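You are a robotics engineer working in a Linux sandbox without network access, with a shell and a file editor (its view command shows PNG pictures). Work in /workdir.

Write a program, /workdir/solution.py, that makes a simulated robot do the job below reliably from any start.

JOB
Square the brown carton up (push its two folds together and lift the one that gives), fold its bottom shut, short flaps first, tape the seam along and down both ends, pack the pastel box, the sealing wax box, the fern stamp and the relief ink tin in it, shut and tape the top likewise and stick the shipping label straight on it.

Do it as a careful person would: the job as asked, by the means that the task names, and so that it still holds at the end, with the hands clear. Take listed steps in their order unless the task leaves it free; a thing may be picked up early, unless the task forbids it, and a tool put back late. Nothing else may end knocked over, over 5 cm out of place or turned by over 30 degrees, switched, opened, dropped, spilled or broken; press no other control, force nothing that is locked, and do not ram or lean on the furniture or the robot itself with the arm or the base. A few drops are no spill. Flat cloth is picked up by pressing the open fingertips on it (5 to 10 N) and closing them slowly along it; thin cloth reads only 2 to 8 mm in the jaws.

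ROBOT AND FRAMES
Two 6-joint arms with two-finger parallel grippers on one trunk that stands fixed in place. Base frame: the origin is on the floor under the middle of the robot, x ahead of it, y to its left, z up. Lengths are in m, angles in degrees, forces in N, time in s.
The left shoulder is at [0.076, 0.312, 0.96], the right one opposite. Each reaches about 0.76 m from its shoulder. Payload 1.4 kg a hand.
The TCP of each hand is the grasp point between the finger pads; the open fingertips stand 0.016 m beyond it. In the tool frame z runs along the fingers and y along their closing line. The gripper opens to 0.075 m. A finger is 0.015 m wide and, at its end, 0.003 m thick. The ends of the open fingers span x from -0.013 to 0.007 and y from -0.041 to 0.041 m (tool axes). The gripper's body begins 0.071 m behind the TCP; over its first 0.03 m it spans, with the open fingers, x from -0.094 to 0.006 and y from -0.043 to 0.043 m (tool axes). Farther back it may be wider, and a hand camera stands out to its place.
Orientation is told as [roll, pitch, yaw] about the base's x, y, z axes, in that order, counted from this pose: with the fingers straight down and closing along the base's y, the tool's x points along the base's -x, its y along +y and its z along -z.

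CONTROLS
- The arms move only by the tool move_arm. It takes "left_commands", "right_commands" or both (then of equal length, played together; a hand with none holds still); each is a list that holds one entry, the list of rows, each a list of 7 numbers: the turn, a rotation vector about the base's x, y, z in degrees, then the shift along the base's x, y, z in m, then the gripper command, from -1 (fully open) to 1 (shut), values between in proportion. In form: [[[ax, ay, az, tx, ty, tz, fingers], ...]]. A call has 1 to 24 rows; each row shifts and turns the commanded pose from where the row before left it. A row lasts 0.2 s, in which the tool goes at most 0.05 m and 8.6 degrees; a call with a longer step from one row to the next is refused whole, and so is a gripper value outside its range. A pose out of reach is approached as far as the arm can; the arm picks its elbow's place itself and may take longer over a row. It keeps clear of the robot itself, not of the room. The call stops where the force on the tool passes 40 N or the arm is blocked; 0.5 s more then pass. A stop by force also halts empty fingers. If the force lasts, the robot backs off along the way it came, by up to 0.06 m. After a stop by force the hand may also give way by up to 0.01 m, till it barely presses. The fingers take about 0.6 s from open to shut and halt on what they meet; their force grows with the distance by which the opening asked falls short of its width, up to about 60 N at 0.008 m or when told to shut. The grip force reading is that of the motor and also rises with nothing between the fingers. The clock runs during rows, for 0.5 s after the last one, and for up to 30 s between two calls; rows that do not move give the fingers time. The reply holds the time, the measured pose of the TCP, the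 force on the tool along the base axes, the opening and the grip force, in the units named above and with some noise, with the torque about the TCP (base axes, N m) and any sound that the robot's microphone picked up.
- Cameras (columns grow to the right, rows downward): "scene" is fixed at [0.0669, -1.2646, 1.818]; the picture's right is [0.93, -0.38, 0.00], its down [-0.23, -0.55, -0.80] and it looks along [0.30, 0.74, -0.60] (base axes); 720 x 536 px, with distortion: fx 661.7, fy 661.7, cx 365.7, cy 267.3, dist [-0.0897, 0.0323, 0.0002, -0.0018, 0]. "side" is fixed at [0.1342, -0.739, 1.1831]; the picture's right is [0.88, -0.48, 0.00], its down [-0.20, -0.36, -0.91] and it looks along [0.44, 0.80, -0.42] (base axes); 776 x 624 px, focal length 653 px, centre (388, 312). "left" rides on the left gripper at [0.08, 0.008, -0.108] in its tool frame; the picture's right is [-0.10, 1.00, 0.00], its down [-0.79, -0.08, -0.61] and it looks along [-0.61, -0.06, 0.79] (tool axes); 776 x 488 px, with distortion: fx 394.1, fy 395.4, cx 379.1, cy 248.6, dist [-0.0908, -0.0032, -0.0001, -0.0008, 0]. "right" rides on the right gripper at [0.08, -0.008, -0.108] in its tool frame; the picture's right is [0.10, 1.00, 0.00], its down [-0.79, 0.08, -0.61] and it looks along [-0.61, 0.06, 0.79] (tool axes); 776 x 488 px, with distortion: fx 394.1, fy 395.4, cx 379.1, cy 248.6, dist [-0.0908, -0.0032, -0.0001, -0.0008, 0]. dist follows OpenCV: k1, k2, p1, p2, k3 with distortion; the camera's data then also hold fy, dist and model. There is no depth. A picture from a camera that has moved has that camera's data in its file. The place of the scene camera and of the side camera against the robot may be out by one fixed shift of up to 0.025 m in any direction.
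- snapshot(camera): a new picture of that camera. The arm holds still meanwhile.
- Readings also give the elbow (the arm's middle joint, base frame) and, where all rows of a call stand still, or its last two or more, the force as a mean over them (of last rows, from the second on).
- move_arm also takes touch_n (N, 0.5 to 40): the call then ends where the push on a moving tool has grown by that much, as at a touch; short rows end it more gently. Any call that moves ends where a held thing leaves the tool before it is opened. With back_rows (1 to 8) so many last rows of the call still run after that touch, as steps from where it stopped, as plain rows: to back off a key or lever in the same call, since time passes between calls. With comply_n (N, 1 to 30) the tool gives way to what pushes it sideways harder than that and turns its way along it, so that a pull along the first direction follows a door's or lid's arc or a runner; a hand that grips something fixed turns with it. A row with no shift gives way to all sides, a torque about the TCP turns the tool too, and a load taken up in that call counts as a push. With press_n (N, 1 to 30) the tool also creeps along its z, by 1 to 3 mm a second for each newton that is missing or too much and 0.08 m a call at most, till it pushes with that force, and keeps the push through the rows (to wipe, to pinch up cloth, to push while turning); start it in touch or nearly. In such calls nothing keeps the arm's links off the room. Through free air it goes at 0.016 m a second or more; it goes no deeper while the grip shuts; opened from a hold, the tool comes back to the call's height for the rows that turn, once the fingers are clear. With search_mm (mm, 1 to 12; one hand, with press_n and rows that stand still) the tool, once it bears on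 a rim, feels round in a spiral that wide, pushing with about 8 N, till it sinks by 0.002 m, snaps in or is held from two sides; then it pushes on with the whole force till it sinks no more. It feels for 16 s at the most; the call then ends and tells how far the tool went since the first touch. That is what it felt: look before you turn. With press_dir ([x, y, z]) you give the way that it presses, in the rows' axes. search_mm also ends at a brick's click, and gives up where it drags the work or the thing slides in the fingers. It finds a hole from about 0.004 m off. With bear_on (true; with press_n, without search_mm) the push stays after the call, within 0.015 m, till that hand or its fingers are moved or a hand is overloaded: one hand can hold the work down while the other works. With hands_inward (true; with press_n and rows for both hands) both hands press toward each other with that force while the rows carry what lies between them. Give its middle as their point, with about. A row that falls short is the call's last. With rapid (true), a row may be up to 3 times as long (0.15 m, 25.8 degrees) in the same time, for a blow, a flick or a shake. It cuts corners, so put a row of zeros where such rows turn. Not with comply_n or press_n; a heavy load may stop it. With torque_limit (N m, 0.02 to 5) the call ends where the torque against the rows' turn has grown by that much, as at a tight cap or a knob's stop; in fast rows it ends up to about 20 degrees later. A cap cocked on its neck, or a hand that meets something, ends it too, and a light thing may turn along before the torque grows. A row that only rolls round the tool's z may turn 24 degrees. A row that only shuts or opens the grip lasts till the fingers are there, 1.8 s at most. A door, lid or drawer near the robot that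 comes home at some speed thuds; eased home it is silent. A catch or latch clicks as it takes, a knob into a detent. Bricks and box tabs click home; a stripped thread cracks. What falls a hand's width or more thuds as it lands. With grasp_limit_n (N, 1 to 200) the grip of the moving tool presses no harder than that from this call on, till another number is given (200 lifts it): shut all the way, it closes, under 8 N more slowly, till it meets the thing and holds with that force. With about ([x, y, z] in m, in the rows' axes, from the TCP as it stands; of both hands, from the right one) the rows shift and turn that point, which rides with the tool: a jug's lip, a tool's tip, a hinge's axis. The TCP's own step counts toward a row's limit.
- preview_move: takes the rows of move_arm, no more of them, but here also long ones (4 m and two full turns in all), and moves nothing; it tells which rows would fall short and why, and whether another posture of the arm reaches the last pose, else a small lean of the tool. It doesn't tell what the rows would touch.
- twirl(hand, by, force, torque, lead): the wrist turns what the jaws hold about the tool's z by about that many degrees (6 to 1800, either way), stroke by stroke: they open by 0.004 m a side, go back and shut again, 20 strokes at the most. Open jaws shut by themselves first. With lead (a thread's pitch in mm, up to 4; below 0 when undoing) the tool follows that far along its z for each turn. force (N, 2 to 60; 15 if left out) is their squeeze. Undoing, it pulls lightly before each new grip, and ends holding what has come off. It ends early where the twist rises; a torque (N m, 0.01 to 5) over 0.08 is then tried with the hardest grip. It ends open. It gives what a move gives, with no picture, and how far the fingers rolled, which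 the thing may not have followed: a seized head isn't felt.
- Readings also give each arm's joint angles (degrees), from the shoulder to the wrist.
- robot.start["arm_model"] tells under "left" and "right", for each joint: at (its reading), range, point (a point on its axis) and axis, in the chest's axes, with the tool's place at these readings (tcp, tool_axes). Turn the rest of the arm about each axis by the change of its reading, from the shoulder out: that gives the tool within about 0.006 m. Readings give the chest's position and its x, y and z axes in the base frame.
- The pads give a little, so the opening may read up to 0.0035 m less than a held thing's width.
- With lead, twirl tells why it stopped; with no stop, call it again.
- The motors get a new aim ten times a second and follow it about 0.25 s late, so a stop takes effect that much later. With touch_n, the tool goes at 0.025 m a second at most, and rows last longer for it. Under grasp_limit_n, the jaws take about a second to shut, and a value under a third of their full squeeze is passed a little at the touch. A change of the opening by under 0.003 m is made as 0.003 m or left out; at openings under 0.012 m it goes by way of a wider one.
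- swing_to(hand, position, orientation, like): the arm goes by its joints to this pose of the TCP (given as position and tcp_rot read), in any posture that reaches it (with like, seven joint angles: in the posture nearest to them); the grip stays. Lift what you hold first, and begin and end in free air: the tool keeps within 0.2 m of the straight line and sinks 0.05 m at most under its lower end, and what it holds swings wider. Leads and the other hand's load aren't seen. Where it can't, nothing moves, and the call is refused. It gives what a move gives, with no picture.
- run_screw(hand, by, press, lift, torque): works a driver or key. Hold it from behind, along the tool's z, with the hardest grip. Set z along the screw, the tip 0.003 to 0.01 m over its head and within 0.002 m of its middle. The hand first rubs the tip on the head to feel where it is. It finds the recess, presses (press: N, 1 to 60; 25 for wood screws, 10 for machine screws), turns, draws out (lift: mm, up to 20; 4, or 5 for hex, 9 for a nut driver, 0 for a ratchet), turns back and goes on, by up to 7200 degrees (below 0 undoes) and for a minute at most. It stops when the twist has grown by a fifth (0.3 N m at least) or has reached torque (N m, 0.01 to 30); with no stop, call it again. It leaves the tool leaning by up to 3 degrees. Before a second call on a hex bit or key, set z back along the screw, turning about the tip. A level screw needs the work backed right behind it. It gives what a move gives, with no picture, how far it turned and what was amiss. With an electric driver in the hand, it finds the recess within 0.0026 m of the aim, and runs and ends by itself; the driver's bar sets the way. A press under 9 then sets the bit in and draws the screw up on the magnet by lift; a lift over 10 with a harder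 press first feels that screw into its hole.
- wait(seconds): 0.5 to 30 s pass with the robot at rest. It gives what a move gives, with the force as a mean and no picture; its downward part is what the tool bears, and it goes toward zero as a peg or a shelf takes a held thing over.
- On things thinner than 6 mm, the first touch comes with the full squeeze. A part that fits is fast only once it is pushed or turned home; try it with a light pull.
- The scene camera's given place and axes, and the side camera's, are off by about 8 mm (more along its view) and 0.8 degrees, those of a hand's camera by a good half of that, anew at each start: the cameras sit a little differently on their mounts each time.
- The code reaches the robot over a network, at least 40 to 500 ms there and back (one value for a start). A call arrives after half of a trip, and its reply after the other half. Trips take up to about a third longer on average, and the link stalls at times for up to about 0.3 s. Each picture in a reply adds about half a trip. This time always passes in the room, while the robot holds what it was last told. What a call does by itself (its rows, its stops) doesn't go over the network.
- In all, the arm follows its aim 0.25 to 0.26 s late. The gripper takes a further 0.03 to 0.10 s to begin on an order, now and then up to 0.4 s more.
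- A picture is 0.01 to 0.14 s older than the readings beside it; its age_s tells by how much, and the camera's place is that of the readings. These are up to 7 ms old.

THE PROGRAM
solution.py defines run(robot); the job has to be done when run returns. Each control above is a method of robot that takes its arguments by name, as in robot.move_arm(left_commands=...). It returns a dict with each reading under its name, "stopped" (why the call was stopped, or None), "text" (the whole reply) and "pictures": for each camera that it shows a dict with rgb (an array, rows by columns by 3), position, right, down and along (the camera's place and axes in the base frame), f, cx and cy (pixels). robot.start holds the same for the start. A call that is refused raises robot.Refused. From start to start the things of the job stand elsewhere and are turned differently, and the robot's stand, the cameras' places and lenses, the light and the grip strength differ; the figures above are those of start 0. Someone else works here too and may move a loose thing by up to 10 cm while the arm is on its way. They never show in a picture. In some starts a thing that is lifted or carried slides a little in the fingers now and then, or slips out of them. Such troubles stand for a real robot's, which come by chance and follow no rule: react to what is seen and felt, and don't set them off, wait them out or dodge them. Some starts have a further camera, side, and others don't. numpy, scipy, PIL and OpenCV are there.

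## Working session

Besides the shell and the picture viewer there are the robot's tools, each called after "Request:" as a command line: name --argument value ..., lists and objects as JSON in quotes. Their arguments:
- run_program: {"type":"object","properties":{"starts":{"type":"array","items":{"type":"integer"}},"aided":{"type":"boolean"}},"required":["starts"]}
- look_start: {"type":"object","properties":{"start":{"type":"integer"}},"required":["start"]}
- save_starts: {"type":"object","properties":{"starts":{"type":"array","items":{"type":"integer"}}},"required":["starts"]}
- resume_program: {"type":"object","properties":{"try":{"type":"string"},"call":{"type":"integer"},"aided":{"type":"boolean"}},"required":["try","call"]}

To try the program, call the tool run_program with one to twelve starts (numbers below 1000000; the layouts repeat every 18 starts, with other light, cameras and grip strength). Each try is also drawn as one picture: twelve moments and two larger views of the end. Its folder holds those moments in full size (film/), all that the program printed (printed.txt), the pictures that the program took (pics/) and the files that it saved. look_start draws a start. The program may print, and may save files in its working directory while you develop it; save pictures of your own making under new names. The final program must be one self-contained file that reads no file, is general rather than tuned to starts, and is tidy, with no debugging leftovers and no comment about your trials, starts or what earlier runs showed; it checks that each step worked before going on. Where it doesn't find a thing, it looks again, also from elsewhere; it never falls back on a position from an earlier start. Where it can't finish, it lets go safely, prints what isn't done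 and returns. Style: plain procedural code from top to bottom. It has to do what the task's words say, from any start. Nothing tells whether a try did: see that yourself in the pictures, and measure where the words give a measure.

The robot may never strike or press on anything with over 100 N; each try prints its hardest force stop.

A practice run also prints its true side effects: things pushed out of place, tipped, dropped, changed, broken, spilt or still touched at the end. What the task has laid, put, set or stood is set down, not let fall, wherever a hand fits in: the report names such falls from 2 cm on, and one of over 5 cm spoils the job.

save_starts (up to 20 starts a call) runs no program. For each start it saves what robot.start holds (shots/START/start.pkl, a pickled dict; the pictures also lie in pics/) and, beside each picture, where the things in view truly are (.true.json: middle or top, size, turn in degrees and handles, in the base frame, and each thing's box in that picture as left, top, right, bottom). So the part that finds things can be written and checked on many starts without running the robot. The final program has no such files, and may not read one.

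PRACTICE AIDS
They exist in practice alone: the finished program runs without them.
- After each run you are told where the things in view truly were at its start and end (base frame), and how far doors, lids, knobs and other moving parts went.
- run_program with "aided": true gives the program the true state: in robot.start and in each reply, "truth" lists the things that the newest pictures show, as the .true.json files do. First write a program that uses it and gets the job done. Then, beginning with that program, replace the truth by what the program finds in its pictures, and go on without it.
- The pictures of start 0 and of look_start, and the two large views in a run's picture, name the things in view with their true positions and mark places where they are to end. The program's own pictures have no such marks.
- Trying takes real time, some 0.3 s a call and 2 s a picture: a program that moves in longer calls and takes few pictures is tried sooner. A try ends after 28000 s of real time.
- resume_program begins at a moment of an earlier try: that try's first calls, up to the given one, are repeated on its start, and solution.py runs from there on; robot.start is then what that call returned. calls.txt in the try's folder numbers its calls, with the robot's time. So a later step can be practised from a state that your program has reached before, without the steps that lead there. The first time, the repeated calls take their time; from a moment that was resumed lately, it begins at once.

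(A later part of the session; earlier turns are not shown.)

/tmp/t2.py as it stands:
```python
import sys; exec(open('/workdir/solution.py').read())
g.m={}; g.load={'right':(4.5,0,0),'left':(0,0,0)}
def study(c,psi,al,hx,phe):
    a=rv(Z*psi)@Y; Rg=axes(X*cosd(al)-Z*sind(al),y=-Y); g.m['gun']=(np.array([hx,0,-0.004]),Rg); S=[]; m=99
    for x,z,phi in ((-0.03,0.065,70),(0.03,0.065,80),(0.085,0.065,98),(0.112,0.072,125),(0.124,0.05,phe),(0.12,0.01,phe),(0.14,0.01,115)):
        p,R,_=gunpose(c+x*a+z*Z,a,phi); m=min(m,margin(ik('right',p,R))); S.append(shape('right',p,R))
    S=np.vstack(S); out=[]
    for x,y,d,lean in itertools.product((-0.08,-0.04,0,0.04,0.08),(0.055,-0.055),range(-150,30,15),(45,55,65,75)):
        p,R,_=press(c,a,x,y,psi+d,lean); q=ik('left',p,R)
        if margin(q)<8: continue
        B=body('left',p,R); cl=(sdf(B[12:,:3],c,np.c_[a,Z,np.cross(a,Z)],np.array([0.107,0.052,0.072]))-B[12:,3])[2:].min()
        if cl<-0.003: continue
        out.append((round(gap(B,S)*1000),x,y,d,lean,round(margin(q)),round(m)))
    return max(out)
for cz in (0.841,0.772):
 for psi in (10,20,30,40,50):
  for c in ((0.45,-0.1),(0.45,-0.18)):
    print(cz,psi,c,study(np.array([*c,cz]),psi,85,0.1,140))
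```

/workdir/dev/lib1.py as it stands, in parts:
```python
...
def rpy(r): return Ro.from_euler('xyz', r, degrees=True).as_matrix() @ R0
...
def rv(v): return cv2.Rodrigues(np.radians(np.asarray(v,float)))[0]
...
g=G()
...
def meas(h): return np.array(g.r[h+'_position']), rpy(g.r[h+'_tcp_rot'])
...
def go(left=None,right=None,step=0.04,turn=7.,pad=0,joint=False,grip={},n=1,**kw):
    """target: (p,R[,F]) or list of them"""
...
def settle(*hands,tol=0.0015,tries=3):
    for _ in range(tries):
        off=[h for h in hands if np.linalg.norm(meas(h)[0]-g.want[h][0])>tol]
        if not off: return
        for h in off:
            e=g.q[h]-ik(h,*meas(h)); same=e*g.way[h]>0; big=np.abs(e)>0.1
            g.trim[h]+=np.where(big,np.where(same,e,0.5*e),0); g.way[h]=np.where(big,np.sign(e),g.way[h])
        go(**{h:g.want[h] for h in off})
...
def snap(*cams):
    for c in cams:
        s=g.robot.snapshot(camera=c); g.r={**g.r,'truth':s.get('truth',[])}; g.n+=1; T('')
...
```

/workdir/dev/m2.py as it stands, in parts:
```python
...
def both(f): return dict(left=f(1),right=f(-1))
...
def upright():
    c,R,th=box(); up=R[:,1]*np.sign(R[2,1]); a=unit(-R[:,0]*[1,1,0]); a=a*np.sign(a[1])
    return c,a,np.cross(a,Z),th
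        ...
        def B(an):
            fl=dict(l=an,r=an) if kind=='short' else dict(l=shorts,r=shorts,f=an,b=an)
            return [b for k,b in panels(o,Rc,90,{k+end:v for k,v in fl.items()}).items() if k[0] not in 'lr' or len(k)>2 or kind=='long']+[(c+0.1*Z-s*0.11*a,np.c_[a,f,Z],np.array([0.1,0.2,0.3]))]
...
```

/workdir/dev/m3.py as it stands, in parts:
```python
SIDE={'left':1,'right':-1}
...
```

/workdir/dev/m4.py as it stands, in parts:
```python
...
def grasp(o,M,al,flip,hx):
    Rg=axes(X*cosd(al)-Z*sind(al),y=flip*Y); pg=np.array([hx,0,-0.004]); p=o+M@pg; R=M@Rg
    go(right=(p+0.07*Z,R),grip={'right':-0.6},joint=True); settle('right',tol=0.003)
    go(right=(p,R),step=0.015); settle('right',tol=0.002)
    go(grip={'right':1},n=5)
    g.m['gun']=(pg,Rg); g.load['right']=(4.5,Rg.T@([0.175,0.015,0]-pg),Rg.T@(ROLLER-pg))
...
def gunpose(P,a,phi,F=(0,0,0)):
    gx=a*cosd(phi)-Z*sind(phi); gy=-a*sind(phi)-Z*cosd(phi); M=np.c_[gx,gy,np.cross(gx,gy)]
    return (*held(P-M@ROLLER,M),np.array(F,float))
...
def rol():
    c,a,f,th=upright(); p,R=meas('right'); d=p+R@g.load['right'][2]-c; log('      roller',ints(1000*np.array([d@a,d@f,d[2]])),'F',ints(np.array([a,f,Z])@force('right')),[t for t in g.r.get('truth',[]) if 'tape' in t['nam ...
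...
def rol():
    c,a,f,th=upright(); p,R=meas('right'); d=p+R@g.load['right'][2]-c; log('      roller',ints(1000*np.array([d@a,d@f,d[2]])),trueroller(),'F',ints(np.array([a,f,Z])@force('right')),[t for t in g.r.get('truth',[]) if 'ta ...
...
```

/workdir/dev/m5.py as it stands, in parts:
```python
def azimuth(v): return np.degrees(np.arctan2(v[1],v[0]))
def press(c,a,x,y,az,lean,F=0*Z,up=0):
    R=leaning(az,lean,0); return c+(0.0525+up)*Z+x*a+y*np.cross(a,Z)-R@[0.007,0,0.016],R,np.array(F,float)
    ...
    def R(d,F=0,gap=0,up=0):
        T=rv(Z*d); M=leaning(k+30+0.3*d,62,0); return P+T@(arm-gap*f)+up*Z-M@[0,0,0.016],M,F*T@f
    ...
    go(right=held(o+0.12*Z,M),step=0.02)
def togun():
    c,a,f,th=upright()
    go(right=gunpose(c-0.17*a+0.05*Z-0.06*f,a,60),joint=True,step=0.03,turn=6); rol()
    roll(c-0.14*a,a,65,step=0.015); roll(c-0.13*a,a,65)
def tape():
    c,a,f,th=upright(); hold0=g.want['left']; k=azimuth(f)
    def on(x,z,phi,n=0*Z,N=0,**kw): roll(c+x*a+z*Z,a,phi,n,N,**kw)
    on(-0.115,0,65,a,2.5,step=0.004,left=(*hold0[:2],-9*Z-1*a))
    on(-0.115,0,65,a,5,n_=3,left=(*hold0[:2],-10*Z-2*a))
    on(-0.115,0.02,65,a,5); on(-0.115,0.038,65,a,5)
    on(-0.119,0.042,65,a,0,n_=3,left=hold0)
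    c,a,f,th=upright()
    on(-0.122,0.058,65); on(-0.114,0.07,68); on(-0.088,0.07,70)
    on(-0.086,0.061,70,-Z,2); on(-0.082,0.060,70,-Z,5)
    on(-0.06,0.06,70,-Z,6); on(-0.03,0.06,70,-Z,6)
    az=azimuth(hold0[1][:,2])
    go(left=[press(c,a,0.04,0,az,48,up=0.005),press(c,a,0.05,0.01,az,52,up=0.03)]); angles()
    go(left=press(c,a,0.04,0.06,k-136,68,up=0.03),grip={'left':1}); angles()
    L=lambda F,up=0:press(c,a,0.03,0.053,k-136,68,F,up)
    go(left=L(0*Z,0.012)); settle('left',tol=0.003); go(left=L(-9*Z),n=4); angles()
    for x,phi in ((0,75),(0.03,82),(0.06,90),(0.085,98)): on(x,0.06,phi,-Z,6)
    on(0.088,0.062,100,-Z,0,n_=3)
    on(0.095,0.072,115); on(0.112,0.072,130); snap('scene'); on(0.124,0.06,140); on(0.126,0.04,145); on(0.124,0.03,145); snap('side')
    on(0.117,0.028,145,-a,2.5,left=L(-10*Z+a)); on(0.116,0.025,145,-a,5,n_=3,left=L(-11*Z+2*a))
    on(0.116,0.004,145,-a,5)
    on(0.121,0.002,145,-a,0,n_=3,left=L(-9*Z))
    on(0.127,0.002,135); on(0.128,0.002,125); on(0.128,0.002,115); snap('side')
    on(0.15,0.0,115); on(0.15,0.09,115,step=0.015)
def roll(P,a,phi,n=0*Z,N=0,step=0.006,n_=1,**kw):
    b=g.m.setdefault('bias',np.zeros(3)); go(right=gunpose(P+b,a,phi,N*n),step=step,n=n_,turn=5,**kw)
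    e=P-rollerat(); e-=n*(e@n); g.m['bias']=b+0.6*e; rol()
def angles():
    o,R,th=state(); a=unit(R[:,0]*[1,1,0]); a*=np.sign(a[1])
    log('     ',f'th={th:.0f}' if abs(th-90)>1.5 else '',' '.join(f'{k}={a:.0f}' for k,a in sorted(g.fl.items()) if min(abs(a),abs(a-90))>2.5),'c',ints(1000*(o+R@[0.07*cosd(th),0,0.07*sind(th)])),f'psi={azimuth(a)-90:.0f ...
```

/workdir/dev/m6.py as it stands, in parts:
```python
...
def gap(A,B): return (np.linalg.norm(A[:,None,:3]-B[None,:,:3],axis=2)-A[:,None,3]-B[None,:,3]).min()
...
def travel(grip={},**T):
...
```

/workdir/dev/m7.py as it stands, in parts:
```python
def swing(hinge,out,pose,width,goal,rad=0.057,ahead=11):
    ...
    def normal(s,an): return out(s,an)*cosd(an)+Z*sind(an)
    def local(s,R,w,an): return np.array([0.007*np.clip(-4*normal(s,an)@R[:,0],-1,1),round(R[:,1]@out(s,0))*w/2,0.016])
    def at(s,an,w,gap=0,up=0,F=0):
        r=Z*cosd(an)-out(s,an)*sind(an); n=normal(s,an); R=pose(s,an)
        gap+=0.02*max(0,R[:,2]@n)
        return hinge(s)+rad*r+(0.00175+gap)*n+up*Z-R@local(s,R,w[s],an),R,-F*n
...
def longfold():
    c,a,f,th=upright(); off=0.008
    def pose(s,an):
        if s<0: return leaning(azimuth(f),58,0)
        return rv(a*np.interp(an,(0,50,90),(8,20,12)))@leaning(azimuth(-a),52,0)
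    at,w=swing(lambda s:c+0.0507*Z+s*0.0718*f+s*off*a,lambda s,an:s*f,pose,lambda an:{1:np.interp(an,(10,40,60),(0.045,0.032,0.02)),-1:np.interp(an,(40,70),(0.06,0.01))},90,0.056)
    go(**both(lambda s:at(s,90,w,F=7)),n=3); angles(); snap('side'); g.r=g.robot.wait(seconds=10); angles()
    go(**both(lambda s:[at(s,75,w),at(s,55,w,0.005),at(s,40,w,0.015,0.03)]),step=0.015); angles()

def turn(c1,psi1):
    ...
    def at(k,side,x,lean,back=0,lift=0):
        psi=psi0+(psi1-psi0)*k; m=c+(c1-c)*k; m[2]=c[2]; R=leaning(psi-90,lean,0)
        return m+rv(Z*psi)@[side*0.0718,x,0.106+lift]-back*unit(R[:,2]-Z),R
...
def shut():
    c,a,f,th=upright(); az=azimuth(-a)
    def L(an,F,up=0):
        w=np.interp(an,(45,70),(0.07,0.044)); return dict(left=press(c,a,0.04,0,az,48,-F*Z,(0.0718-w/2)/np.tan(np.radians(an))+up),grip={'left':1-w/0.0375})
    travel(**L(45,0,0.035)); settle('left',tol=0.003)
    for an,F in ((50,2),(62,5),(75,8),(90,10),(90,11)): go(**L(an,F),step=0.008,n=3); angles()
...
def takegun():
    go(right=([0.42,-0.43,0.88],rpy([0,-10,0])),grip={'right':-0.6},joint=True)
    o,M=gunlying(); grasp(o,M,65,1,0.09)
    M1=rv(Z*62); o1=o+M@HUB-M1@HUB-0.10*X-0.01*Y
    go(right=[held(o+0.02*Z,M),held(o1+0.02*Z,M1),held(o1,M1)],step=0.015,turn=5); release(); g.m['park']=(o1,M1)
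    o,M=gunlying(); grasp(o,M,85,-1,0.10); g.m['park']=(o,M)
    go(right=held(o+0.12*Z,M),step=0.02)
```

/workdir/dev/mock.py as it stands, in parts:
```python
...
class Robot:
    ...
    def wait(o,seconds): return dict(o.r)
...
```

```bash
cd /workdir; python3 - <<'E'
s=open('/tmp/t2.py').read()
s=s.replace("        out.append((round(gap(B,S)*1000),","        B[:11,3]+=0.03; B[11:14,3]=0\n        out.append((round(gap(B,S)*1000),")
s=s.replace("range(-150,30,15),(45,55,65,75)","range(-180,-90,10),(45,55,65,75)").replace("(0.055,-0.055)","(0.055,)")
s=s[:s.index('for cz')]+'''
for cz in (0.841,0.772):
 for psi in (40,46,52,58):
  for c in ((0.42,-0.06),(0.42,-0.12),(0.47,-0.06),(0.47,-0.12),(0.47,-0.18)):
    print(cz,psi,c,study(np.array([*c,cz]),psi,85,0.1,138))
'''
open('/tmp/t2.py','w').write(s)
E
python3 /tmp/t2.py | sed 's/np.float64//g' | awk '{printf "%s   ", $0; if (NR%5==0) print ""}' | sed 's/, /,/g'
```

```text
0.841 40 (0.42,-0.06) (2,0.08,0.055,-140,75,14,39)   0.841 40 (0.42,-0.12) (21,0.08,0.055,-150,75,13,32)   0.841 40 (0.47,-0.06) (-16,0.08,0.055,-140,75,13,39)   0.841 40 (0.47,-0.12) (6,0.08,0.055,-150,75,11,35)   0.841 40 (0.47,-0.18) (28,0.08,0.055,-150,75,12,24)   
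0.841 46 (0.42,-0.06) (18,0.08,0.055,-140,75,17,36)   0.841 46 (0.42,-0.12) (40,0.04,0.055,-150,75,17,26)   0.841 46 (0.47,-0.06) (11,0.08,0.055,-150,75,13,36)   0.841 46 (0.47,-0.12) (33,0.08,0.055,-150,75,15,29)   0.841 46 (0.47,-0.18) (40,0.04,0.055,-140,75,28,17)   
0.841 52 (0.42,-0.06) (39,0.04,0.055,-150,75,16,32)   0.841 52 (0.42,-0.12) (43,-0.08,0.055,-150,75,11,19)   0.841 52 (0.47,-0.06) (37,0.08,0.055,-150,75,14,34)   0.841 52 (0.47,-0.12) (41,0,0.055,-150,75,20,21)   0.841 52 (0.47,-0.18) (41,0,0.055,-150,75,14,11)   
0.841 58 (0.42,-0.06) (44,-0.08,0.055,-160,75,10,24)   0.841 58 (0.42,-0.12) (43,0,0.055,-170,75,12,12)   0.841 58 (0.47,-0.06) (42,0,0.055,-160,75,14,26)   0.841 58 (0.47,-0.12) (42,0,0.055,-160,75,16,15)   0.841 58 (0.47,-0.18) (42,0,0.055,-160,75,10,6)   
0.772 40 (0.42,-0.06) (16,0.08,0.055,-140,75,14,23)   0.772 40 (0.42,-0.12) (35,0.08,0.055,-150,75,13,16)   0.772 40 (0.47,-0.06) (10,0.08,0.055,-140,75,13,24)   0.772 40 (0.47,-0.12) (17,0.08,0.055,-150,75,13,16)   0.772 40 (0.47,-0.18) (32,0.08,0.055,-150,75,14,10)   
0.772 46 (0.42,-0.06) (36,0.08,0.055,-140,75,17,18)   0.772 46 (0.42,-0.12) (40,0.04,0.055,-140,75,25,12)   0.772 46 (0.47,-0.06) (26,0.08,0.055,-140,75,16,19)   0.772 46 (0.47,-0.12) (37,0.08,0.055,-150,75,15,12)   0.772 46 (0.47,-0.18) (40,0.04,0.055,-140,75,28,7)   
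0.772 52 (0.42,-0.06) (40,0.04,0.055,-140,75,24,14)   0.772 52 (0.42,-0.12) (43,-0.08,0.055,-150,75,14,8)   0.772 52 (0.47,-0.06) (40,0.04,0.055,-140,75,23,15)   0.772 52 (0.47,-0.12) (41,0,0.055,-150,75,20,9)   0.772 52 (0.47,-0.18) (41,0,0.055,-150,75,16,4)   
0.772 58 (0.42,-0.06) (44,-0.08,0.055,-160,75,13,10)   0.772 58 (0.42,-0.12) (44,-0.08,0.055,-160,75,8,5)   0.772 58 (0.47,-0.06) (42,0,0.055,-160,75,14,11)   0.772 58 (0.47,-0.12) (42,0,0.055,-160,75,17,5)   0.772 58 (0.47,-0.18) (42,0,0.055,-160,75,13,-3)   
```

```bash
cd /workdir; dev/r runs/042_start0 | head -16 | cut -c1-200; dev/r runs/041_start0 | head -9 | cut -c1-200
```

```text
runs/042_start0
resumed /workdir/runs/037_start0/hist.pkl 223.6 223.6 <rip>
t226.4 R e1,5,0/1 F-1,3,2 roller -114,0,3 ('-122,3,3', 56) F 2,-2,2 th=90 bb=90 fb=90 ft=2 lb=90 rb=90 c 482,-27,841 u -30,-95,0 <rip>
t228.2 R e-1,5,0/2 F-1,2,2 roller -114,0,22 ('-122,2,21', 56) F 2,-2,2 th=90 bb=90 fb=90 ft=2 lb=90 rb=90 c 482,-27,841 u -30,-95,0 <rip>
t230.1 R e-1,6,-1/2 F-2,2,3 roller -114,1,44 ('-121,3,44', 55) F 1,-3,3 th=90 bb=90 fb=90 ft=2 lb=90 rb=90 c 482,-27,841 u -30,-95,0
t231.3 R e-1,6,2/2 F-3,-1,2 roller -115,3,51 ('-120,4,52', 55) F -2,-2,2 th=90 bb=90 fb=90 ft=2 lb=90 rb=90 c 482,-27,841 u -30,-95,0
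t232.9 R e-1,0,1/1 F-3,-1,2 roller -124,7,56 ('-129,6,58', 59) F -2,-2,2 th=90 bb=90 fb=90 ft=2 lb=90 rb=90 c 482,-27,841 u -30,-95,0
t234.9 R e1,0,-3/0 F0,0,0 roller -118,4,62 ('-123,4,64', 63) F 0,0,0 th=90 bb=90 fb=90 ft=2 lb=90 rb=90 c 482,-27,841 u -30,-95,0
t237.1 R e2,1,-3/0 F-1,-1,1 roller -94,3,64 ('-98,3,67', 66) F -1,-1,1 th=90 bb=90 fb=90 ft=2 lb=90 rb=90 c 482,-27,841 u -30,-95,0
t238.4 R e2,1,-2/0 F1,0,-2 roller -95,3,60 ('-98,3,65', 66) F 1,1,-2 th=90 bb=90 fb=90 ft=2 lb=90 rb=90 c 482,-27,841 u -30,-95,0 <rip>
t239.6 R e0,-2,-1/1 F1,1,-4 roller -95,3,59 ('-97,2,64', 67) F 1,0,-4 th=90 bb=90 fb=90 ft=2 lb=90 rb=90 c 482,-27,841 u -30,-95,0 <rip>
t241.4 R e1,-3,-2/1 F-1,0,-5 roller -76,4,58 ('-76,2,65', 66) F 0,-1,-5 th=90 bb=90 fb=90 ft=2 lb=90 rb=90 c 482,-27,841 u -30,-95,0 <rip>
t243.0 R e1,-2,-3/1 F-1,0,-5 roller -57,3,58 ('-56,0,65', 65) F 0,-1,-5 th=90 bb=90 fb=90 ft=2 lb=90 rb=90 c 482,-27,841 u -30,-95,0
t244.9 L e0,4,-7/1 F0,-1,0 th=90 bb=90 fb=90 ft=2 lb=90 rb=90 c 482,-27,841 u -30,-95,0
t246.5 L e1,2,-1/0 F1,-1,-1
t248.1 L e5,2,2/1 F1,-2,-10 th=90 bb=90 fb=90 ft=2 lb=90 rb=90 c 482,-27,841 u -30,-95,0 <rip>
runs/041_start0
resumed /workdir/runs/037_start0/hist.pkl 223.6 223.6 <rip>
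t226.2 R e1,1,3/1 F-2,2,2 roller -114,3,5 ('-122,4,4', 56) F 1,-2,2 th=90 bb=90 bt=2 fb=90 ft=2 lb=90 rb=90 c 481,-35,841 u -29,-96,0
t227.8 R e0,3,1/1 F-2,2,3 roller -114,-3,19 ('-122,-2,20', 56) F 1,-2,3 th=90 bb=90 bt=2 fb=90 ft=2 lb=90 rb=90 c 481,-35,841 u -29,-96,0
t229.6 R e-1,3,-2/1 F-2,2,2 roller -114,-3,37 ('-122,-1,37', 57) F 1,-2,2 th=90 bb=90 bt=2 fb=90 ft=2 lb=90 rb=90 c 481,-35,841 u -29,-96,0
t231.0 R e-1,2,1/1 F-2,0,2 roller -115,0,46 ('-120,0,49', 56) F -1,-2,2 th=90 bb=90 bt=2 fb=90 ft=2 lb=90 rb=90 c 481,-35,841 u -29,-96,0
t232.8 R e-1,1,1/1 F-2,-1,1 roller -118,3,59 ('-122,1,63', 59) F -1,-1,1 th=90 bb=90 bt=2 fb=90 ft=2 lb=90 rb=90 c 481,-35,841 u -29,-96,0
t234.8 R e1,1,-3/0 F-1,0,0 roller -112,0,63 ('-117,0,66', 63) F -1,-1,0 th=90 bb=90 bt=2 fb=90 ft=2 lb=90 rb=90 c 481,-35,841 u -29,-96,0
t236.6 R e1,1,-3/0 F-2,-1,2 roller -100,0,66 ('-104,-1,70', 66) F -1,-2,2 th=90 bb=90 bt=2 fb=90 ft=2 lb=90 rb=90 c 481,-35,841 u -29,-96,0 <rip, snap>
```

```bash
cd /workdir; python3 - <<'E'
s=open('/tmp/t1.py').read()
s=s[:s.index('for cz')].replace("(-0.114,0.07,ph0,0*a)","(-0.115,0.04,ph0,5*a),(-0.118,0.07,ph0+10,0*a)")+'''
for cz in (0.841,0.772):
 for psi in (46,50):
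  for c in ((0.43,-0.08),(0.46,-0.08),(0.46,-0.12)):
    print(cz,psi,c,[f"{al}/{hx}:{marg(np.array([*c,cz]),psi,al,hx,138,52)[0]:.0f}" for al in (70,80,90) for hx in (0.08,0.11)],marg(np.array([*c,cz]),psi,80,0.11,138,52)[1:])
'''
open('/tmp/t1.py','w').write(s)
E
python3 /tmp/t1.py | sed 's/np.float64//g'
```

```text
0.841 46 (0.43, -0.08) ['70/0.08:4', '70/0.11:15', '80/0.08:18', '80/0.11:19', '90/0.08:25', '90/0.11:21'] (-0.115, array([-10.,  40.,  90., -21.,  21.,  29.]))
0.841 46 (0.46, -0.08) ['70/0.08:-21', '70/0.11:3', '80/0.08:14', '80/0.11:20', '90/0.08:25', '90/0.11:20'] (-0.115, array([ -9.,  46.,  78., -16.,  22.,  30.]))
0.841 46 (0.46, -0.12) ['70/0.08:-22', '70/0.11:-6', '80/0.08:9', '80/0.11:15', '90/0.08:21', '90/0.11:18'] (-0.115, array([-14.,  48.,  74., -10.,  17.,  26.]))
0.841 50 (0.43, -0.08) ['70/0.08:-12', '70/0.11:6', '80/0.08:15', '80/0.11:16', '90/0.08:22', '90/0.11:19'] (-0.115, array([ -9.,  44.,  82., -15.,  18.,  27.]))
0.841 50 (0.46, -0.08) ['70/0.08:-22', '70/0.11:-15', '80/0.08:5', '80/0.11:14', '90/0.08:19', '90/0.11:19'] (-0.115, array([-8., 48., 65., -3., 19., 28.]))
0.841 50 (0.46, -0.12) ['70/0.08:-22', '70/0.11:-22', '80/0.08:-1', '80/0.11:11', '90/0.08:16', '90/0.11:17'] (-0.115, array([-12.,  50.,  59.,   4.,  15.,  24.]))
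0.772 46 (0.43, -0.08) ['70/0.08:14', '70/0.11:16', '80/0.08:18', '80/0.11:19', '90/0.08:8', '90/0.11:0'] (-0.115, array([-10.,  43.,  91., -26.,  21.,  29.]))
0.772 46 (0.46, -0.08) ['70/0.08:2', '70/0.11:12', '80/0.08:18', '80/0.11:20', '90/0.08:8', '90/0.11:1'] (-0.115, array([ -9.,  53.,  82., -27.,  22.,  30.]))
0.772 46 (0.46, -0.12) ['70/0.08:-9', '70/0.11:6', '80/0.08:14', '80/0.11:15', '90/0.08:3', '90/0.11:-5'] (-0.115, array([-14.,  55.,  78., -21.,  17.,  26.]))
0.772 50 (0.43, -0.08) ['70/0.08:4', '70/0.11:14', '80/0.08:15', '80/0.11:16', '90/0.08:5', '90/0.11:-4'] (-0.115, array([ -9.,  52.,  85., -26.,  18.,  27.]))
0.772 50 (0.46, -0.08) ['70/0.08:-21', '70/0.11:2', '80/0.08:12', '80/0.11:17', '90/0.08:5', '90/0.11:-3'] (0.116, array([ 72.,  20., 146., -71., 127., -52.]))
0.772 50 (0.46, -0.12) ['70/0.08:-21', '70/0.11:-9', '80/0.08:8', '80/0.11:12', '90/0.08:-0', '90/0.11:-10'] (0.116, array([ 70.,  15., 155., -76., 124., -52.]))
```

```bash
cd /workdir
python3 - <<'E'
s=open('dev/m7.py').read()
s=s.replace("np.array([0.007*np.clip(-4*normal(s,an)@R[:,0],-1,1),","np.array([np.clip(-0.03*normal(s,an)@R[:,0],-0.012,0.007),")
s=s.replace("""-1:np.interp(an,(40,70),(0.06,0.01))},90,0.056)
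    go(**both(lambda s:at(s,90,w,F=7)),n=3); angles(); snap('side'); g.r=g.robot.wait(seconds=10); angles()
    go(**both(lambda s:[at(s,75,w),at(s,55,w,0.005),at(s,40,w,0.015,0.03)]),step=0.015); angles()""","""-1:np.interp(an,(40,70),(0.06,0.01))},84,0.059)
    g.r=g.robot.wait(seconds=8); angles()
    go(**{h:[(meas(h)[0]+up*Z+s*0.2*up*f,g.want[h][1]) for up in (0.01,0.07)] for h,s in SIDE.items()},step=0.015); angles()""")
s=s.replace("grasp(o,M,85,-1,0.10)","grasp(o,M,80,-1,0.10)").replace("M1=rv(Z*62); o1=o+M@HUB-M1@HUB-0.10*X-0.01*Y","M1=rv(Z*62); o1=o+M@HUB-M1@HUB-0.10*X+0.01*Y")
s+='''
def togun():
    c,a,f,th=upright()
    go(right=gunpose(c-0.16*a+0.05*Z-0.04*f,a,56),joint=True,step=0.03,turn=6); rol()
    roll(c-0.135*a,a,52,step=0.015)
def tape():
    c,a,f,th=upright(); hold0=g.want['left']; k=azimuth(f)
    def on(x,z,phi,n=0*Z,N=0,**kw): roll(c+x*a+z*Z,a,phi,n,N,**kw)
    on(-0.119,0,52,a,2,step=0.004,left=(*hold0[:2],-11*Z-2*a))
    on(-0.119,0,52,a,4.5,n_=3,left=(*hold0[:2],-12*Z-4*a))
    on(-0.119,0.02,52,a,4.5); on(-0.119,0.036,52,a,4.5)
    on(-0.122,0.04,52,a,0,n_=3,left=hold0)
    on(-0.128,0.06,58); on(-0.116,0.075,64); on(-0.086,0.074,70)
    on(-0.084,0.064,70,-Z,2); on(-0.08,0.063,70,-Z,5)
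    on(-0.03,0.063,70,-Z,5)
    az=azimuth(hold0[1][:,2])
    go(left=[press(c,a,0.04,0,az,48,up=0.005),press(c,a,0.05,0.01,az,52,up=0.03)]); angles()
    go(left=press(c,a,0.05,0.06,k-146,72,up=0.03),grip={'left':1}); angles()
    L=lambda F,up=0:press(c,a,0.045,0.053,k-146,72,F,up)
    go(left=L(0*Z,0.012)); settle('left',tol=0.003); go(left=L(-8*Z),n=4); angles()
    for x,phi in ((0.03,82),(0.082,98)): on(x,0.063,phi,-Z,5)
    on(0.085,0.065,100,-Z,0,n_=3)
    on(0.095,0.074,115); on(0.116,0.072,132); snap('scene'); on(0.129,0.055,145); on(0.128,0.032,147); snap('side')
    on(0.119,0.028,147,-a,2,left=L(-10*Z+2*a)); on(0.119,0.025,147,-a,4.5,n_=3,left=L(-11*Z+4*a))
    on(0.119,0.002,147,-a,4.5)
    on(0.122,0.0,147,-a,0,n_=3,left=L(-9*Z))
    on(0.129,0.0,135); on(0.131,0.0,125); on(0.133,0.0,115); snap('side')
    on(0.15,0.0,115); on(0.15,0.09,115,step=0.015)
    go(left=L(0*Z,0.005),n=3); go(left=press(c,a,0.08,0.12,k-146,65,up=0.06)); on(0,0.13,80,step=0.03); snap('left')
'''
open('dev/m7.py','w').write(s)
E
cat > dev/e33.py <<'E'
def main():
    travel(right=(np.array([0.34,-0.36,0.98]),rpy([0,-20,0])),grip={'right':1})
    turn(np.array([0.45,-0.10,0]),52); longfold(); takegun(); shut(); togun(); tape(); snap('scene')
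E
dev/b e33
```

```text
(no output)
```

Request:
resume_program --try "048_start0" --call 62 --aided true

```text
start 0: the program ran to its end; ended at 331 s after 86 calls; force stops 0; side effects: order gun is still touched; picture: runs/054_start0/film.png
truly, at the start (base frame, m): brown carton middle [0.54, -0.063, 0.722], turned -111.0 degrees; pastel box middle [0.405, 0.252, 0.731], turned -26.0 degrees; brown carton inside top [0.498, -0.047, 0.793], turned -111.0 degrees; sealing wax box middle [0.414, 0.148, 0.73], turned -4.0 degrees; fern stamp middle [0.572, 0.229, 0.732], turned -149.0 degrees; relief ink tin middle [0.535, 0.124, 0.737], turned 62.0 degrees; shipping label middle [0.703, 0.185, 0.795], turned -78.0 degrees; brown carton back bottom flap middle [0.409, -0.163, 0.731], turned to 0.0 degrees (shut 90.0, open 0.0); brown carton front bottom flap middle [0.459, -0.032, 0.722], turned to 0.0 degrees (shut 90.0, open 0.0); brown carton right bottom flap middle [0.4, -0.197, 0.724], turned to -0.0 degrees (shut 90.0, open 0.0); brown carton left bottom flap middle [0.476, -0.001, 0.728], turned to 0.0 degrees (shut 90.0, open 0.0); brown carton back wall middle [0.489, -0.194, 0.731], turned to 178.0 degrees (shut 90.0, open 0.0); brown carton right wall middle [0.477, -0.227, 0.724], turned to 2.0 degrees (shut 90.0, open 0.0); brown carton left wall middle [0.553, -0.031, 0.728], turned to 2.0 degrees (shut 90.0, open 0.0); brown carton back top flap middle [0.57, -0.225, 0.731], turned to 0.0 degrees (shut 90.0, open 0.0); brown carton right top flap middle [0.554, -0.256, 0.724], turned to -0.0 degrees (shut 90.0, open 0.0)
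truly, at the end (base frame, m): brown carton middle [0.415, -0.156, 0.841], turned -40.0 degrees; pastel box middle [0.405, 0.252, 0.731], turned -26.0 degrees; brown carton inside top [0.461, -0.102, 0.886], turned -40.0 degrees; sealing wax box middle [0.414, 0.148, 0.73], turned -4.0 degrees; fern stamp middle [0.572, 0.229, 0.732], turned -149.0 degrees; shipping label middle [0.703, 0.185, 0.795], turned -78.0 degrees; red tape gun middle [0.516, -0.153, 1.103], turned 128.0 degrees; brown carton back bottom flap middle [0.486, -0.075, 0.892], turned to 90.1 degrees (shut 90.0, open 0.0); brown carton left bottom flap middle [0.408, -0.057, 0.888], turned to 89.9 degrees (shut 90.0, open 0.0); brown carton back wall middle [0.509, -0.048, 0.841], turned to 90.9 degrees (shut 90.0, open 0.0); brown carton left wall middle [0.381, -0.033, 0.841], turned to 89.1 degrees (shut 90.0, open 0.0); brown carton front bottom flap middle [0.438, -0.129, 0.892], turned to 90.2 degrees (shut 90.0, open 0.0); brown carton right bottom flap middle [0.516, -0.148, 0.888], turned to 89.9 degrees (shut 90.0, open 0.0); brown carton back top flap middle [0.509, -0.049, 0.755], turned to 1.0 degrees (shut 90.0, open 0.0); brown carton left top flap middle [0.381, -0.033, 0.759], turned to 0.0 degrees (shut 90.0, open 0.0); brown carton right wall middle [0.543, -0.172, 0.841], turned to 89.1 degrees (shut 90.0, open 0.0)
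truly, parts that move: brown carton back bottom flap turns from 90 (shut) to 0 (open) degrees: 0 at the start, -1.4 to 90.3 on the way, 90.1 at the end; brown carton front bottom flap turns from 90 (shut) to 0 (open) degrees: 0 at the start, -0.4 to 90.3 on the way, 90.2 at the end; brown carton right bottom flap turns from 90 (shut) to 0 (open) degrees: -0 at the start, -0 to 97.6 on the way, 89.9 at the end; brown carton left bottom flap turns from 90 (shut) to 0 (open) degrees: 0 at the start, 0 to 96.2 on the way, 89.9 at the end; brown carton back wall turns from 90 (shut) to 0 (open) degrees: 178 at the start, 90.7 to 178 on the way, 90.9 at the end; brown carton right wall turns from 90 (shut) to 0 (open) degrees: 2 at the start, 2 to 89.3 on the way, 89.1 at the end; brown carton left wall turns from 90 (shut) to 0 (open) degrees: 2 at the start, 2 to 89.3 on the way, 89.1 at the end; brown carton back top flap turns from 90 (shut) to 0 (open) degrees: 0 at the start, -1.5 to 2 on the way, 1 at the end
```

```bash
cd /workdir; dev/r | cut -c1-200 | grep -v "^t[0-9.]* [LR] e[-0-9,/]* F[-0-9,]*$"
```

```text
/workdir/runs/054_start0
resumed /workdir/runs/048_start0/hist.pkl 140.6 140.6 travel right 7 (0, 0)
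t144.3 R e-2,1,1/0 F0,0,1(45.0, (-1, 0, 50)) travel left 4 (0, 0)
t150.9 L e0,0,-1/0 F0,0,0 th=87 c 468,-102,842 psi=1 
t154.8 L e-1,-2,-1/0 F0,1,0 th=87 lb=87 c 459,-98,843 psi=51 
t160.1 L e-1,-1,1/0 F0,0,0 th=87 lb=87 c 461,-100,841 psi=51 travel left 4 (0, 0) travel right 4 (0, 0)
t164.0 L e0,0,-2/0 F-1,1,1 R e-1,1,1/1 F0,0,0
t166.0 L e-1,0,0/0 F1,-1,-1 R e-1,0,-3/1 F1,1,-1 th=87 lb=87 c 461,-100,841 psi=51 
t167.6 L e-6,-5,-3/2 F-1,-2,-1 R e0,2,0/1 F2,2,-1 th=87 bb=3 fb=5 lb=87 c 460,-102,841 psi=51 est 13,7 2,3
t169.3 L e6,6,-1/2 F-1,-3,-1 R e-5,-3,-9/1 F3,3,-2 th=87 bb=8 fb=11 lb=87 rb=87 c 463,-101,841 psi=50 est 15,17 4,5
t170.6 L e6,6,-1/2 F-3,-4,-2 R e-9,-3,-11/2 F4,4,-2 th=88 bb=11 fb=20 rb=87 c 464,-100,841 psi=50 est 18,26 5,6
t172.1 L e6,6,0/2 F-4,-6,-3 R e-11,-5,-15/4 F5,5,-4 th=88 bb=13 fb=30 rb=87 c 464,-100,841 psi=50 est 20,37 7,8
t173.7 L e4,4,0/1 F-5,-6,-4 R e-12,-6,-16/4 F5,6,-5 th=88 bb=17 fb=34 rb=87 c 464,-100,841 psi=50 est 25,40 9,9
t175.1 L e0,0,-2/1 F-6,-5,-4 R e-12,-5,-20/5 F6,7,-7 th=88 bb=32 fb=44 c 463,-101,841 psi=50 est 38,51 9,11
t176.5 L e2,3,0/1 F-5,-3,-4 R e-13,-7,-20/5 F5,6,-8 th=88 bb=44 fb=60 c 463,-101,841 psi=50 est 46,70 6,10
t178.0 L e0,0,0/1 F-3,-2,-5 R e-12,-2,-19/4 F1,1,-5 bb=64 fb=80 ft=4 c 461,-105,841 psi=50 est 63,89 6,5
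t179.6 L e3,-1,6/1 F1,-2,-7 R e-4,-2,-6/2 F1,1,-5 bb=80 fb=82 c 463,-103,841 psi=50 est 73,90 7,5
t181.0 L e-1,0,2/0 F1,-2,-8 R e-5,-2,-11/2 F0,0,-5 fb=86 c 463,-103,841 psi=50 est 82,95 8,5 fb=87 c 463,-103,841 psi=50 
t192.4 L e-1,0,-2/1 F-1,1,1 R e0,-2,0/0 F1,1,-1 bb=53 fb=51 lb=87 c 463,-102,841 psi=50 
t195.6 R e-2,-1,-2/0 F0,0,2gun 7.0 [ 0.496 -0.437 0.749]
t211.7 R e-2,1,0/1 F0,0,0gun 64.0 [ 0.487 -0.511 0.749]
t229.3 R e-1,2,-1/1 F0,0,0 travel left 3 (0, 0)
t233.6 L e-2,-2,1/0 F1,0,-3 bb=56 fb=62 c 464,-102,841 psi=50 
t235.2 L e-3,0,0/0 F1,-1,-7 bb=69 fb=75 c 463,-103,841 psi=50 
t236.9 L e-4,2,-3/1 F1,-1,-9 bb=86 c 463,-103,841 psi=50 
t238.5 L e-4,2,6/1 F4,-4,-15 c 463,-103,841 psi=50 
t240.4 L e0,-4,5/1 F1,0,-12 c 463,-103,841 psi=50 WARN ('right', array([-18., 56., 40., 18., 19., 14.]))
t247.5 R e-2,0,1/1 F0,0,-1 roller -158,-41,51 ('-163,-42,43', 59) F 0,0,-1 c 463,-103,841 psi=50 WARN ('right', array([-16., 55., 44., 11., 19., 14.]))
t249.5 R e-3,1,1/1 F0,0,0 roller -131,-2,2 ('-134,-2,-5', 55) F 0,0,0 c 463,-103,841 psi=50 
t251.3 L e5,-7,6/2 F1,0,-11 R e-3,0,-2/1 F-1,2,-1 roller -117,-1,0 ('-123,-1,-11', 55) F 2,1,-1 c 463,-103,841 psi=49 
t253.0 L e8,-9,7/3 F1,0,-11 R e-3,1,-1/2 F-3,3,-1 roller -115,0,1 ('-120,1,-8', 54) F 5,0,-1 c 463,-103,841 psi=49 
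t254.8 R e-3,1,-7/2 F-3,3,-1 roller -115,0,17 ('-121,2,6', 54) F 4,0,-1 c 462,-102,841 psi=49 <rip>
t256.6 R e-3,3,-6/2 F-3,3,-1 roller -115,2,35 ('-122,1,23', 54) F 4,0,-1 c 462,-102,841 psi=49 
t258.3 L e4,-9,6/3 F-2,2,-10 R e-1,0,-1/1 F0,0,-1 roller -124,1,41 ('-127,5,31', 55) F 0,0,-1 c 462,-102,841 psi=49 
t260.5 R e-2,0,-5/1 F0,0,-1 roller -129,0,57 ('-135,0,48', 61) F 0,0,-1 c 462,-102,841 psi=49 
t263.0 R e1,-1,0/1 F0,1,-1 roller -123,3,76 ('-129,5,71', 68) F 0,0,-1 c 462,-102,841 psi=49 
t265.9 R e-1,1,0/0 F0,0,-1 roller -86,0,75 ('-93,0,71', 73) F 0,0,-1 c 462,-102,841 psi=49 <rip>
t267.3 R e0,0,3/1 F0,0,-3 roller -88,1,67 ('-95,3,64', 74) F 0,0,-3 c 462,-102,841 psi=49 
t268.5 R e0,-3,5/1 F0,1,-5 roller -87,0,66 ('-94,0,63', 75) F 1,1,-5 c 462,-102,841 psi=49 <rip, rip>
t271.4 R e4,-4,6/3 F0,1,-6 roller -41,4,65 ('-47,3,64', 76) F 1,0,-6 c 462,-102,841 psi=49 
t273.4 L e-1,1,1/0 F0,0,0 c 462,-102,841 psi=49 
t276.2 L e-2,2,0/0 F0,0,1 c 462,-102,841 psi=49 
t279.5 L e0,0,1/1 F0,0,-8 c 461,-102,841 psi=49 <rip, rip, rip>
t284.1 R e3,-4,0/1 F0,1,-6 roller 28,-2,61 ('22,1,64', 87) F 1,1,-6 c 461,-102,841 psi=49 <rip, rip, rip>
t288.8 R e-2,-3,-6/1 F0,0,-4 roller 87,-8,58 ('84,-6,65', 101) F 0,0,-4 c 461,-102,841 psi=49 
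t290.4 R e-3,-1,-6/1 F0,-1,1 roller 90,-1,60 ('87,1,65', 102) F 0,-1,1 c 461,-102,841 psi=49 
t293.4 R e-1,-1,7/1 F0,0,0 roller 93,7,81 ('93,7,90', 117) F 0,0,0 c 461,-102,841 psi=49 
t297.2 R e-1,1,2/0 F1,0,-1 roller 115,1,70 ('117,-1,80', 134) F -1,1,-1 c 461,-102,841 psi=49 
t301.2 R e1,-1,0/0 F-1,0,0 roller 125,0,53 ('127,-4,62', 147) F 1,-1,0 c 461,-102,841 psi=49 
t303.2 R e0,0,1/0 F0,0,0 roller 127,0,31 ('130,-6,41', 149) F 0,0,0 c 461,-102,841 psi=49 
t305.3 L e-10,0,-1/2 F0,0,-11 R e1,-2,4/1 F3,-1,-1 roller 114,-2,32 ('121,-7,41', 149) F -3,1,-1 c 462,-102,841 psi=50 <rip>
t306.9 L e-15,1,-1/4 F-1,1,-12 R e2,-2,3/1 F4,-3,-1 roller 113,0,26 ('119,-5,37', 150) F -5,1,-1 c 462,-102,841 psi=50 <rip>
t308.9 R e1,-3,6/1 F5,-3,-2 roller 113,0,4 ('119,-4,14', 149) F -5,1,-2 c 462,-102,841 psi=50 
t310.8 L e-9,0,0/3 F1,-1,-10 R e-1,-2,1/1 F1,0,-1 roller 120,0,-5 ('122,-5,4', 149) F -1,1,-1 c 462,-102,841 psi=50 
t313.3 R e0,-1,2/1 F1,0,-2 roller 127,2,-2 ('131,-2,7', 137) F -1,1,-2 c 462,-102,841 psi=50 
t315.5 R e1,0,4/1 F0,0,0 roller 130,3,1 ('132,1,10', 127) F 0,0,0 c 462,-102,841 psi=50 
t317.9 R e-1,-2,2/1 F1,1,-1 roller 131,-2,-1 ('130,-3,7', 118) F 0,1,-1 c 462,-102,841 psi=50 
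t320.3 R e-1,-1,-4/0 F-1,-1,1 roller 150,-3,-7 ('149,-4,1', 117) F 0,-1,1 c 462,-102,841 psi=50 <snap>
t322.7 R e0,-2,2/1 F-3,-2,3 roller 149,4,93 ('153,3,101', 117) F 1,-3,3 c 462,-102,841 psi=50 
t328.9 R e1,-2,-3/0 F0,1,-1 roller -3,-2,127 ('-8,0,127', 83) F 0,0,-1 c 462,-102,841 psi=50 
```

```bash
cd /workdir; dev/pics "" 0.9 2 5
```

```text
(no output)
```

View /workdir/view/b.jpg

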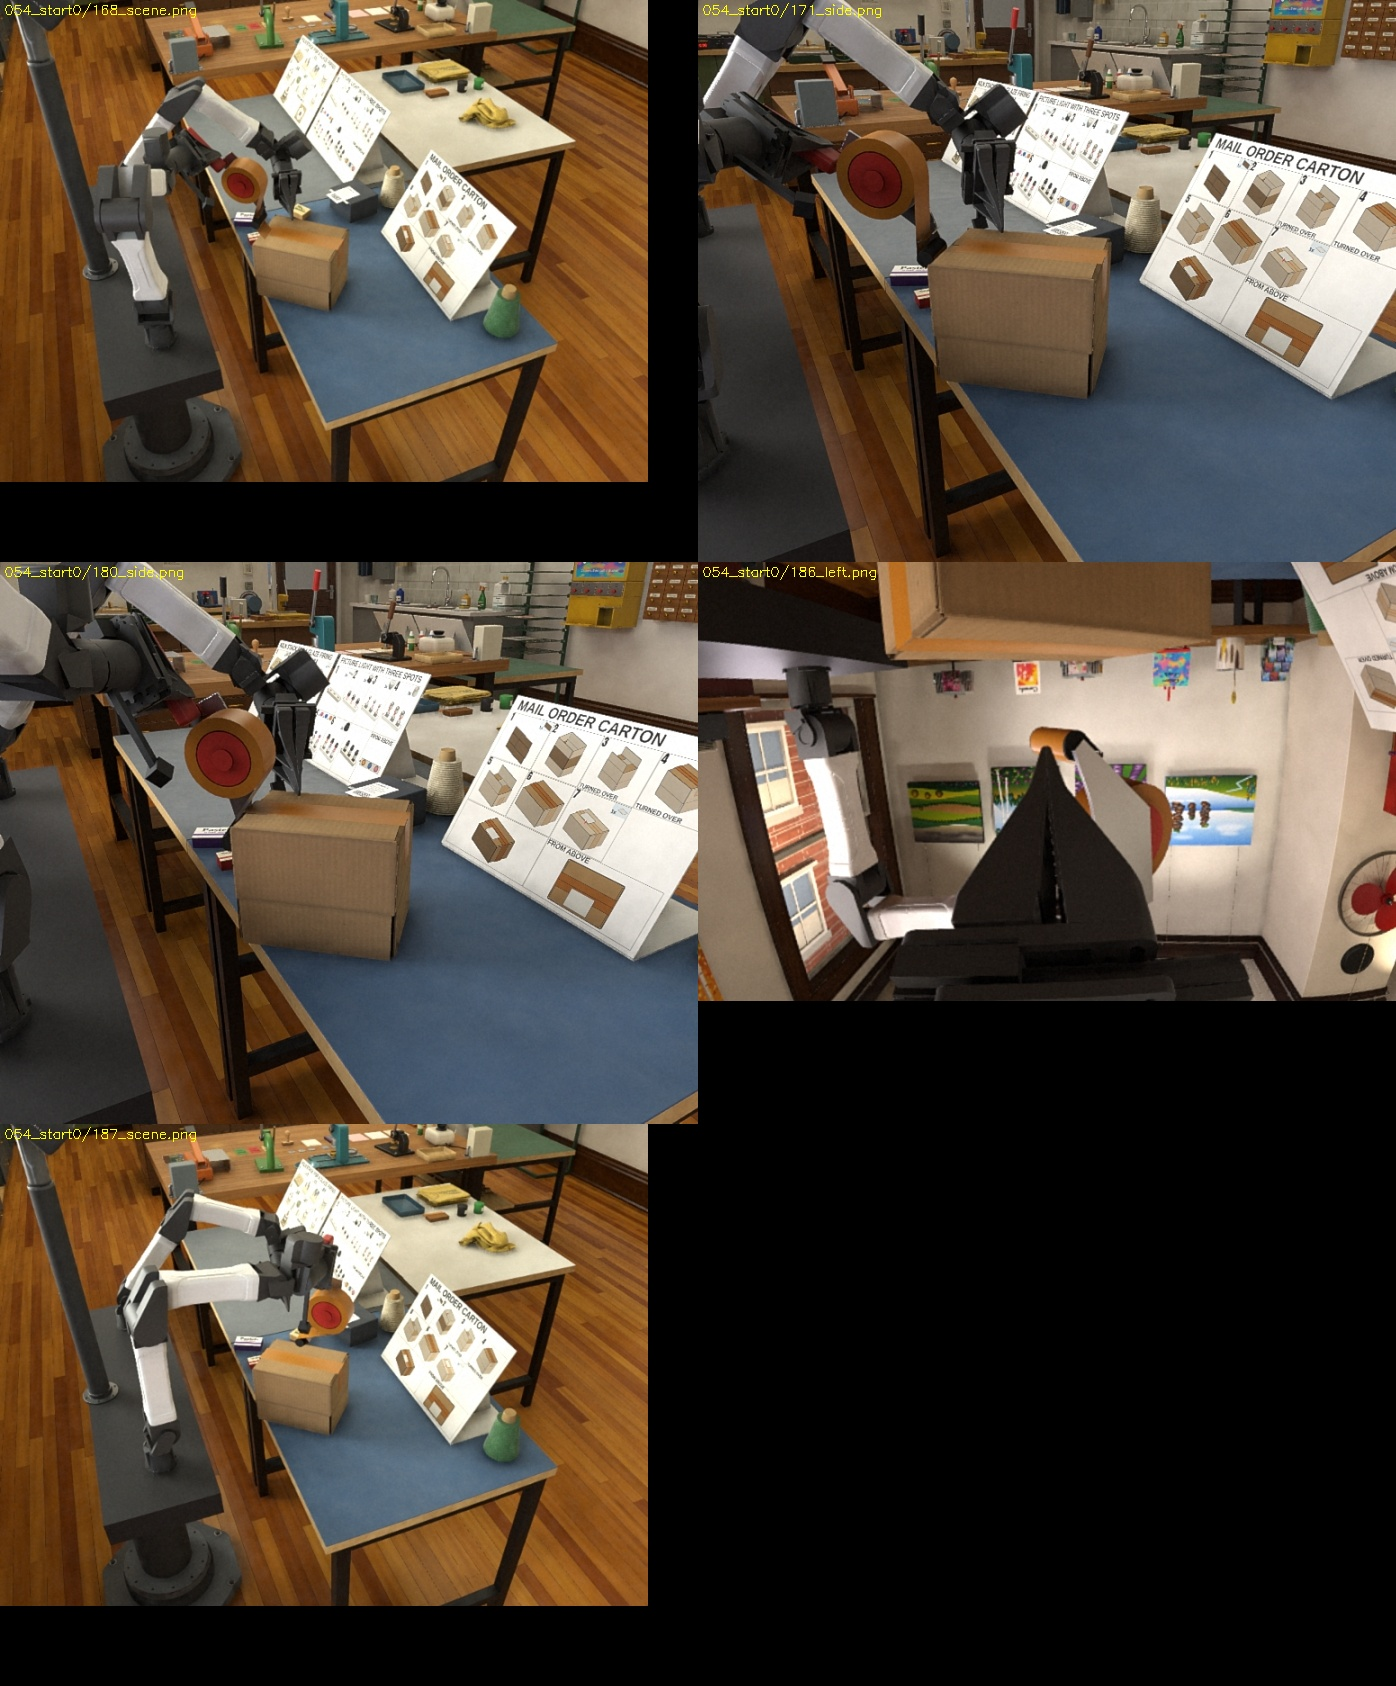

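```bash
cd /workdir; python3 - <<'E'
import cv2,numpy as np
a=cv2.imread('runs/054_start0/pics/180_side.png')[240:460,250:480]; b=cv2.imread('runs/054_start0/pics/186_left.png')[0:130,170:400]
a=cv2.resize(a,None,fx=3,fy=3,interpolation=cv2.INTER_CUBIC); b=cv2.resize(b,None,fx=3,fy=3,interpolation=cv2.INTER_CUBIC)
o=np.zeros((660,1380,3),np.uint8); o[:,:690]=a; o[:390,690:]=b; cv2.imwrite('view/b.jpg',o)
E
grep -c . runs/054_start0/calls.txt; tail -5 runs/054_start0/calls.txt
```

```text
148
144 324.3 s move_arm
145 325.9 s move_arm
146 328.9 s move_arm
147 329.5 s snapshot
148 330.2 s snapshot
```

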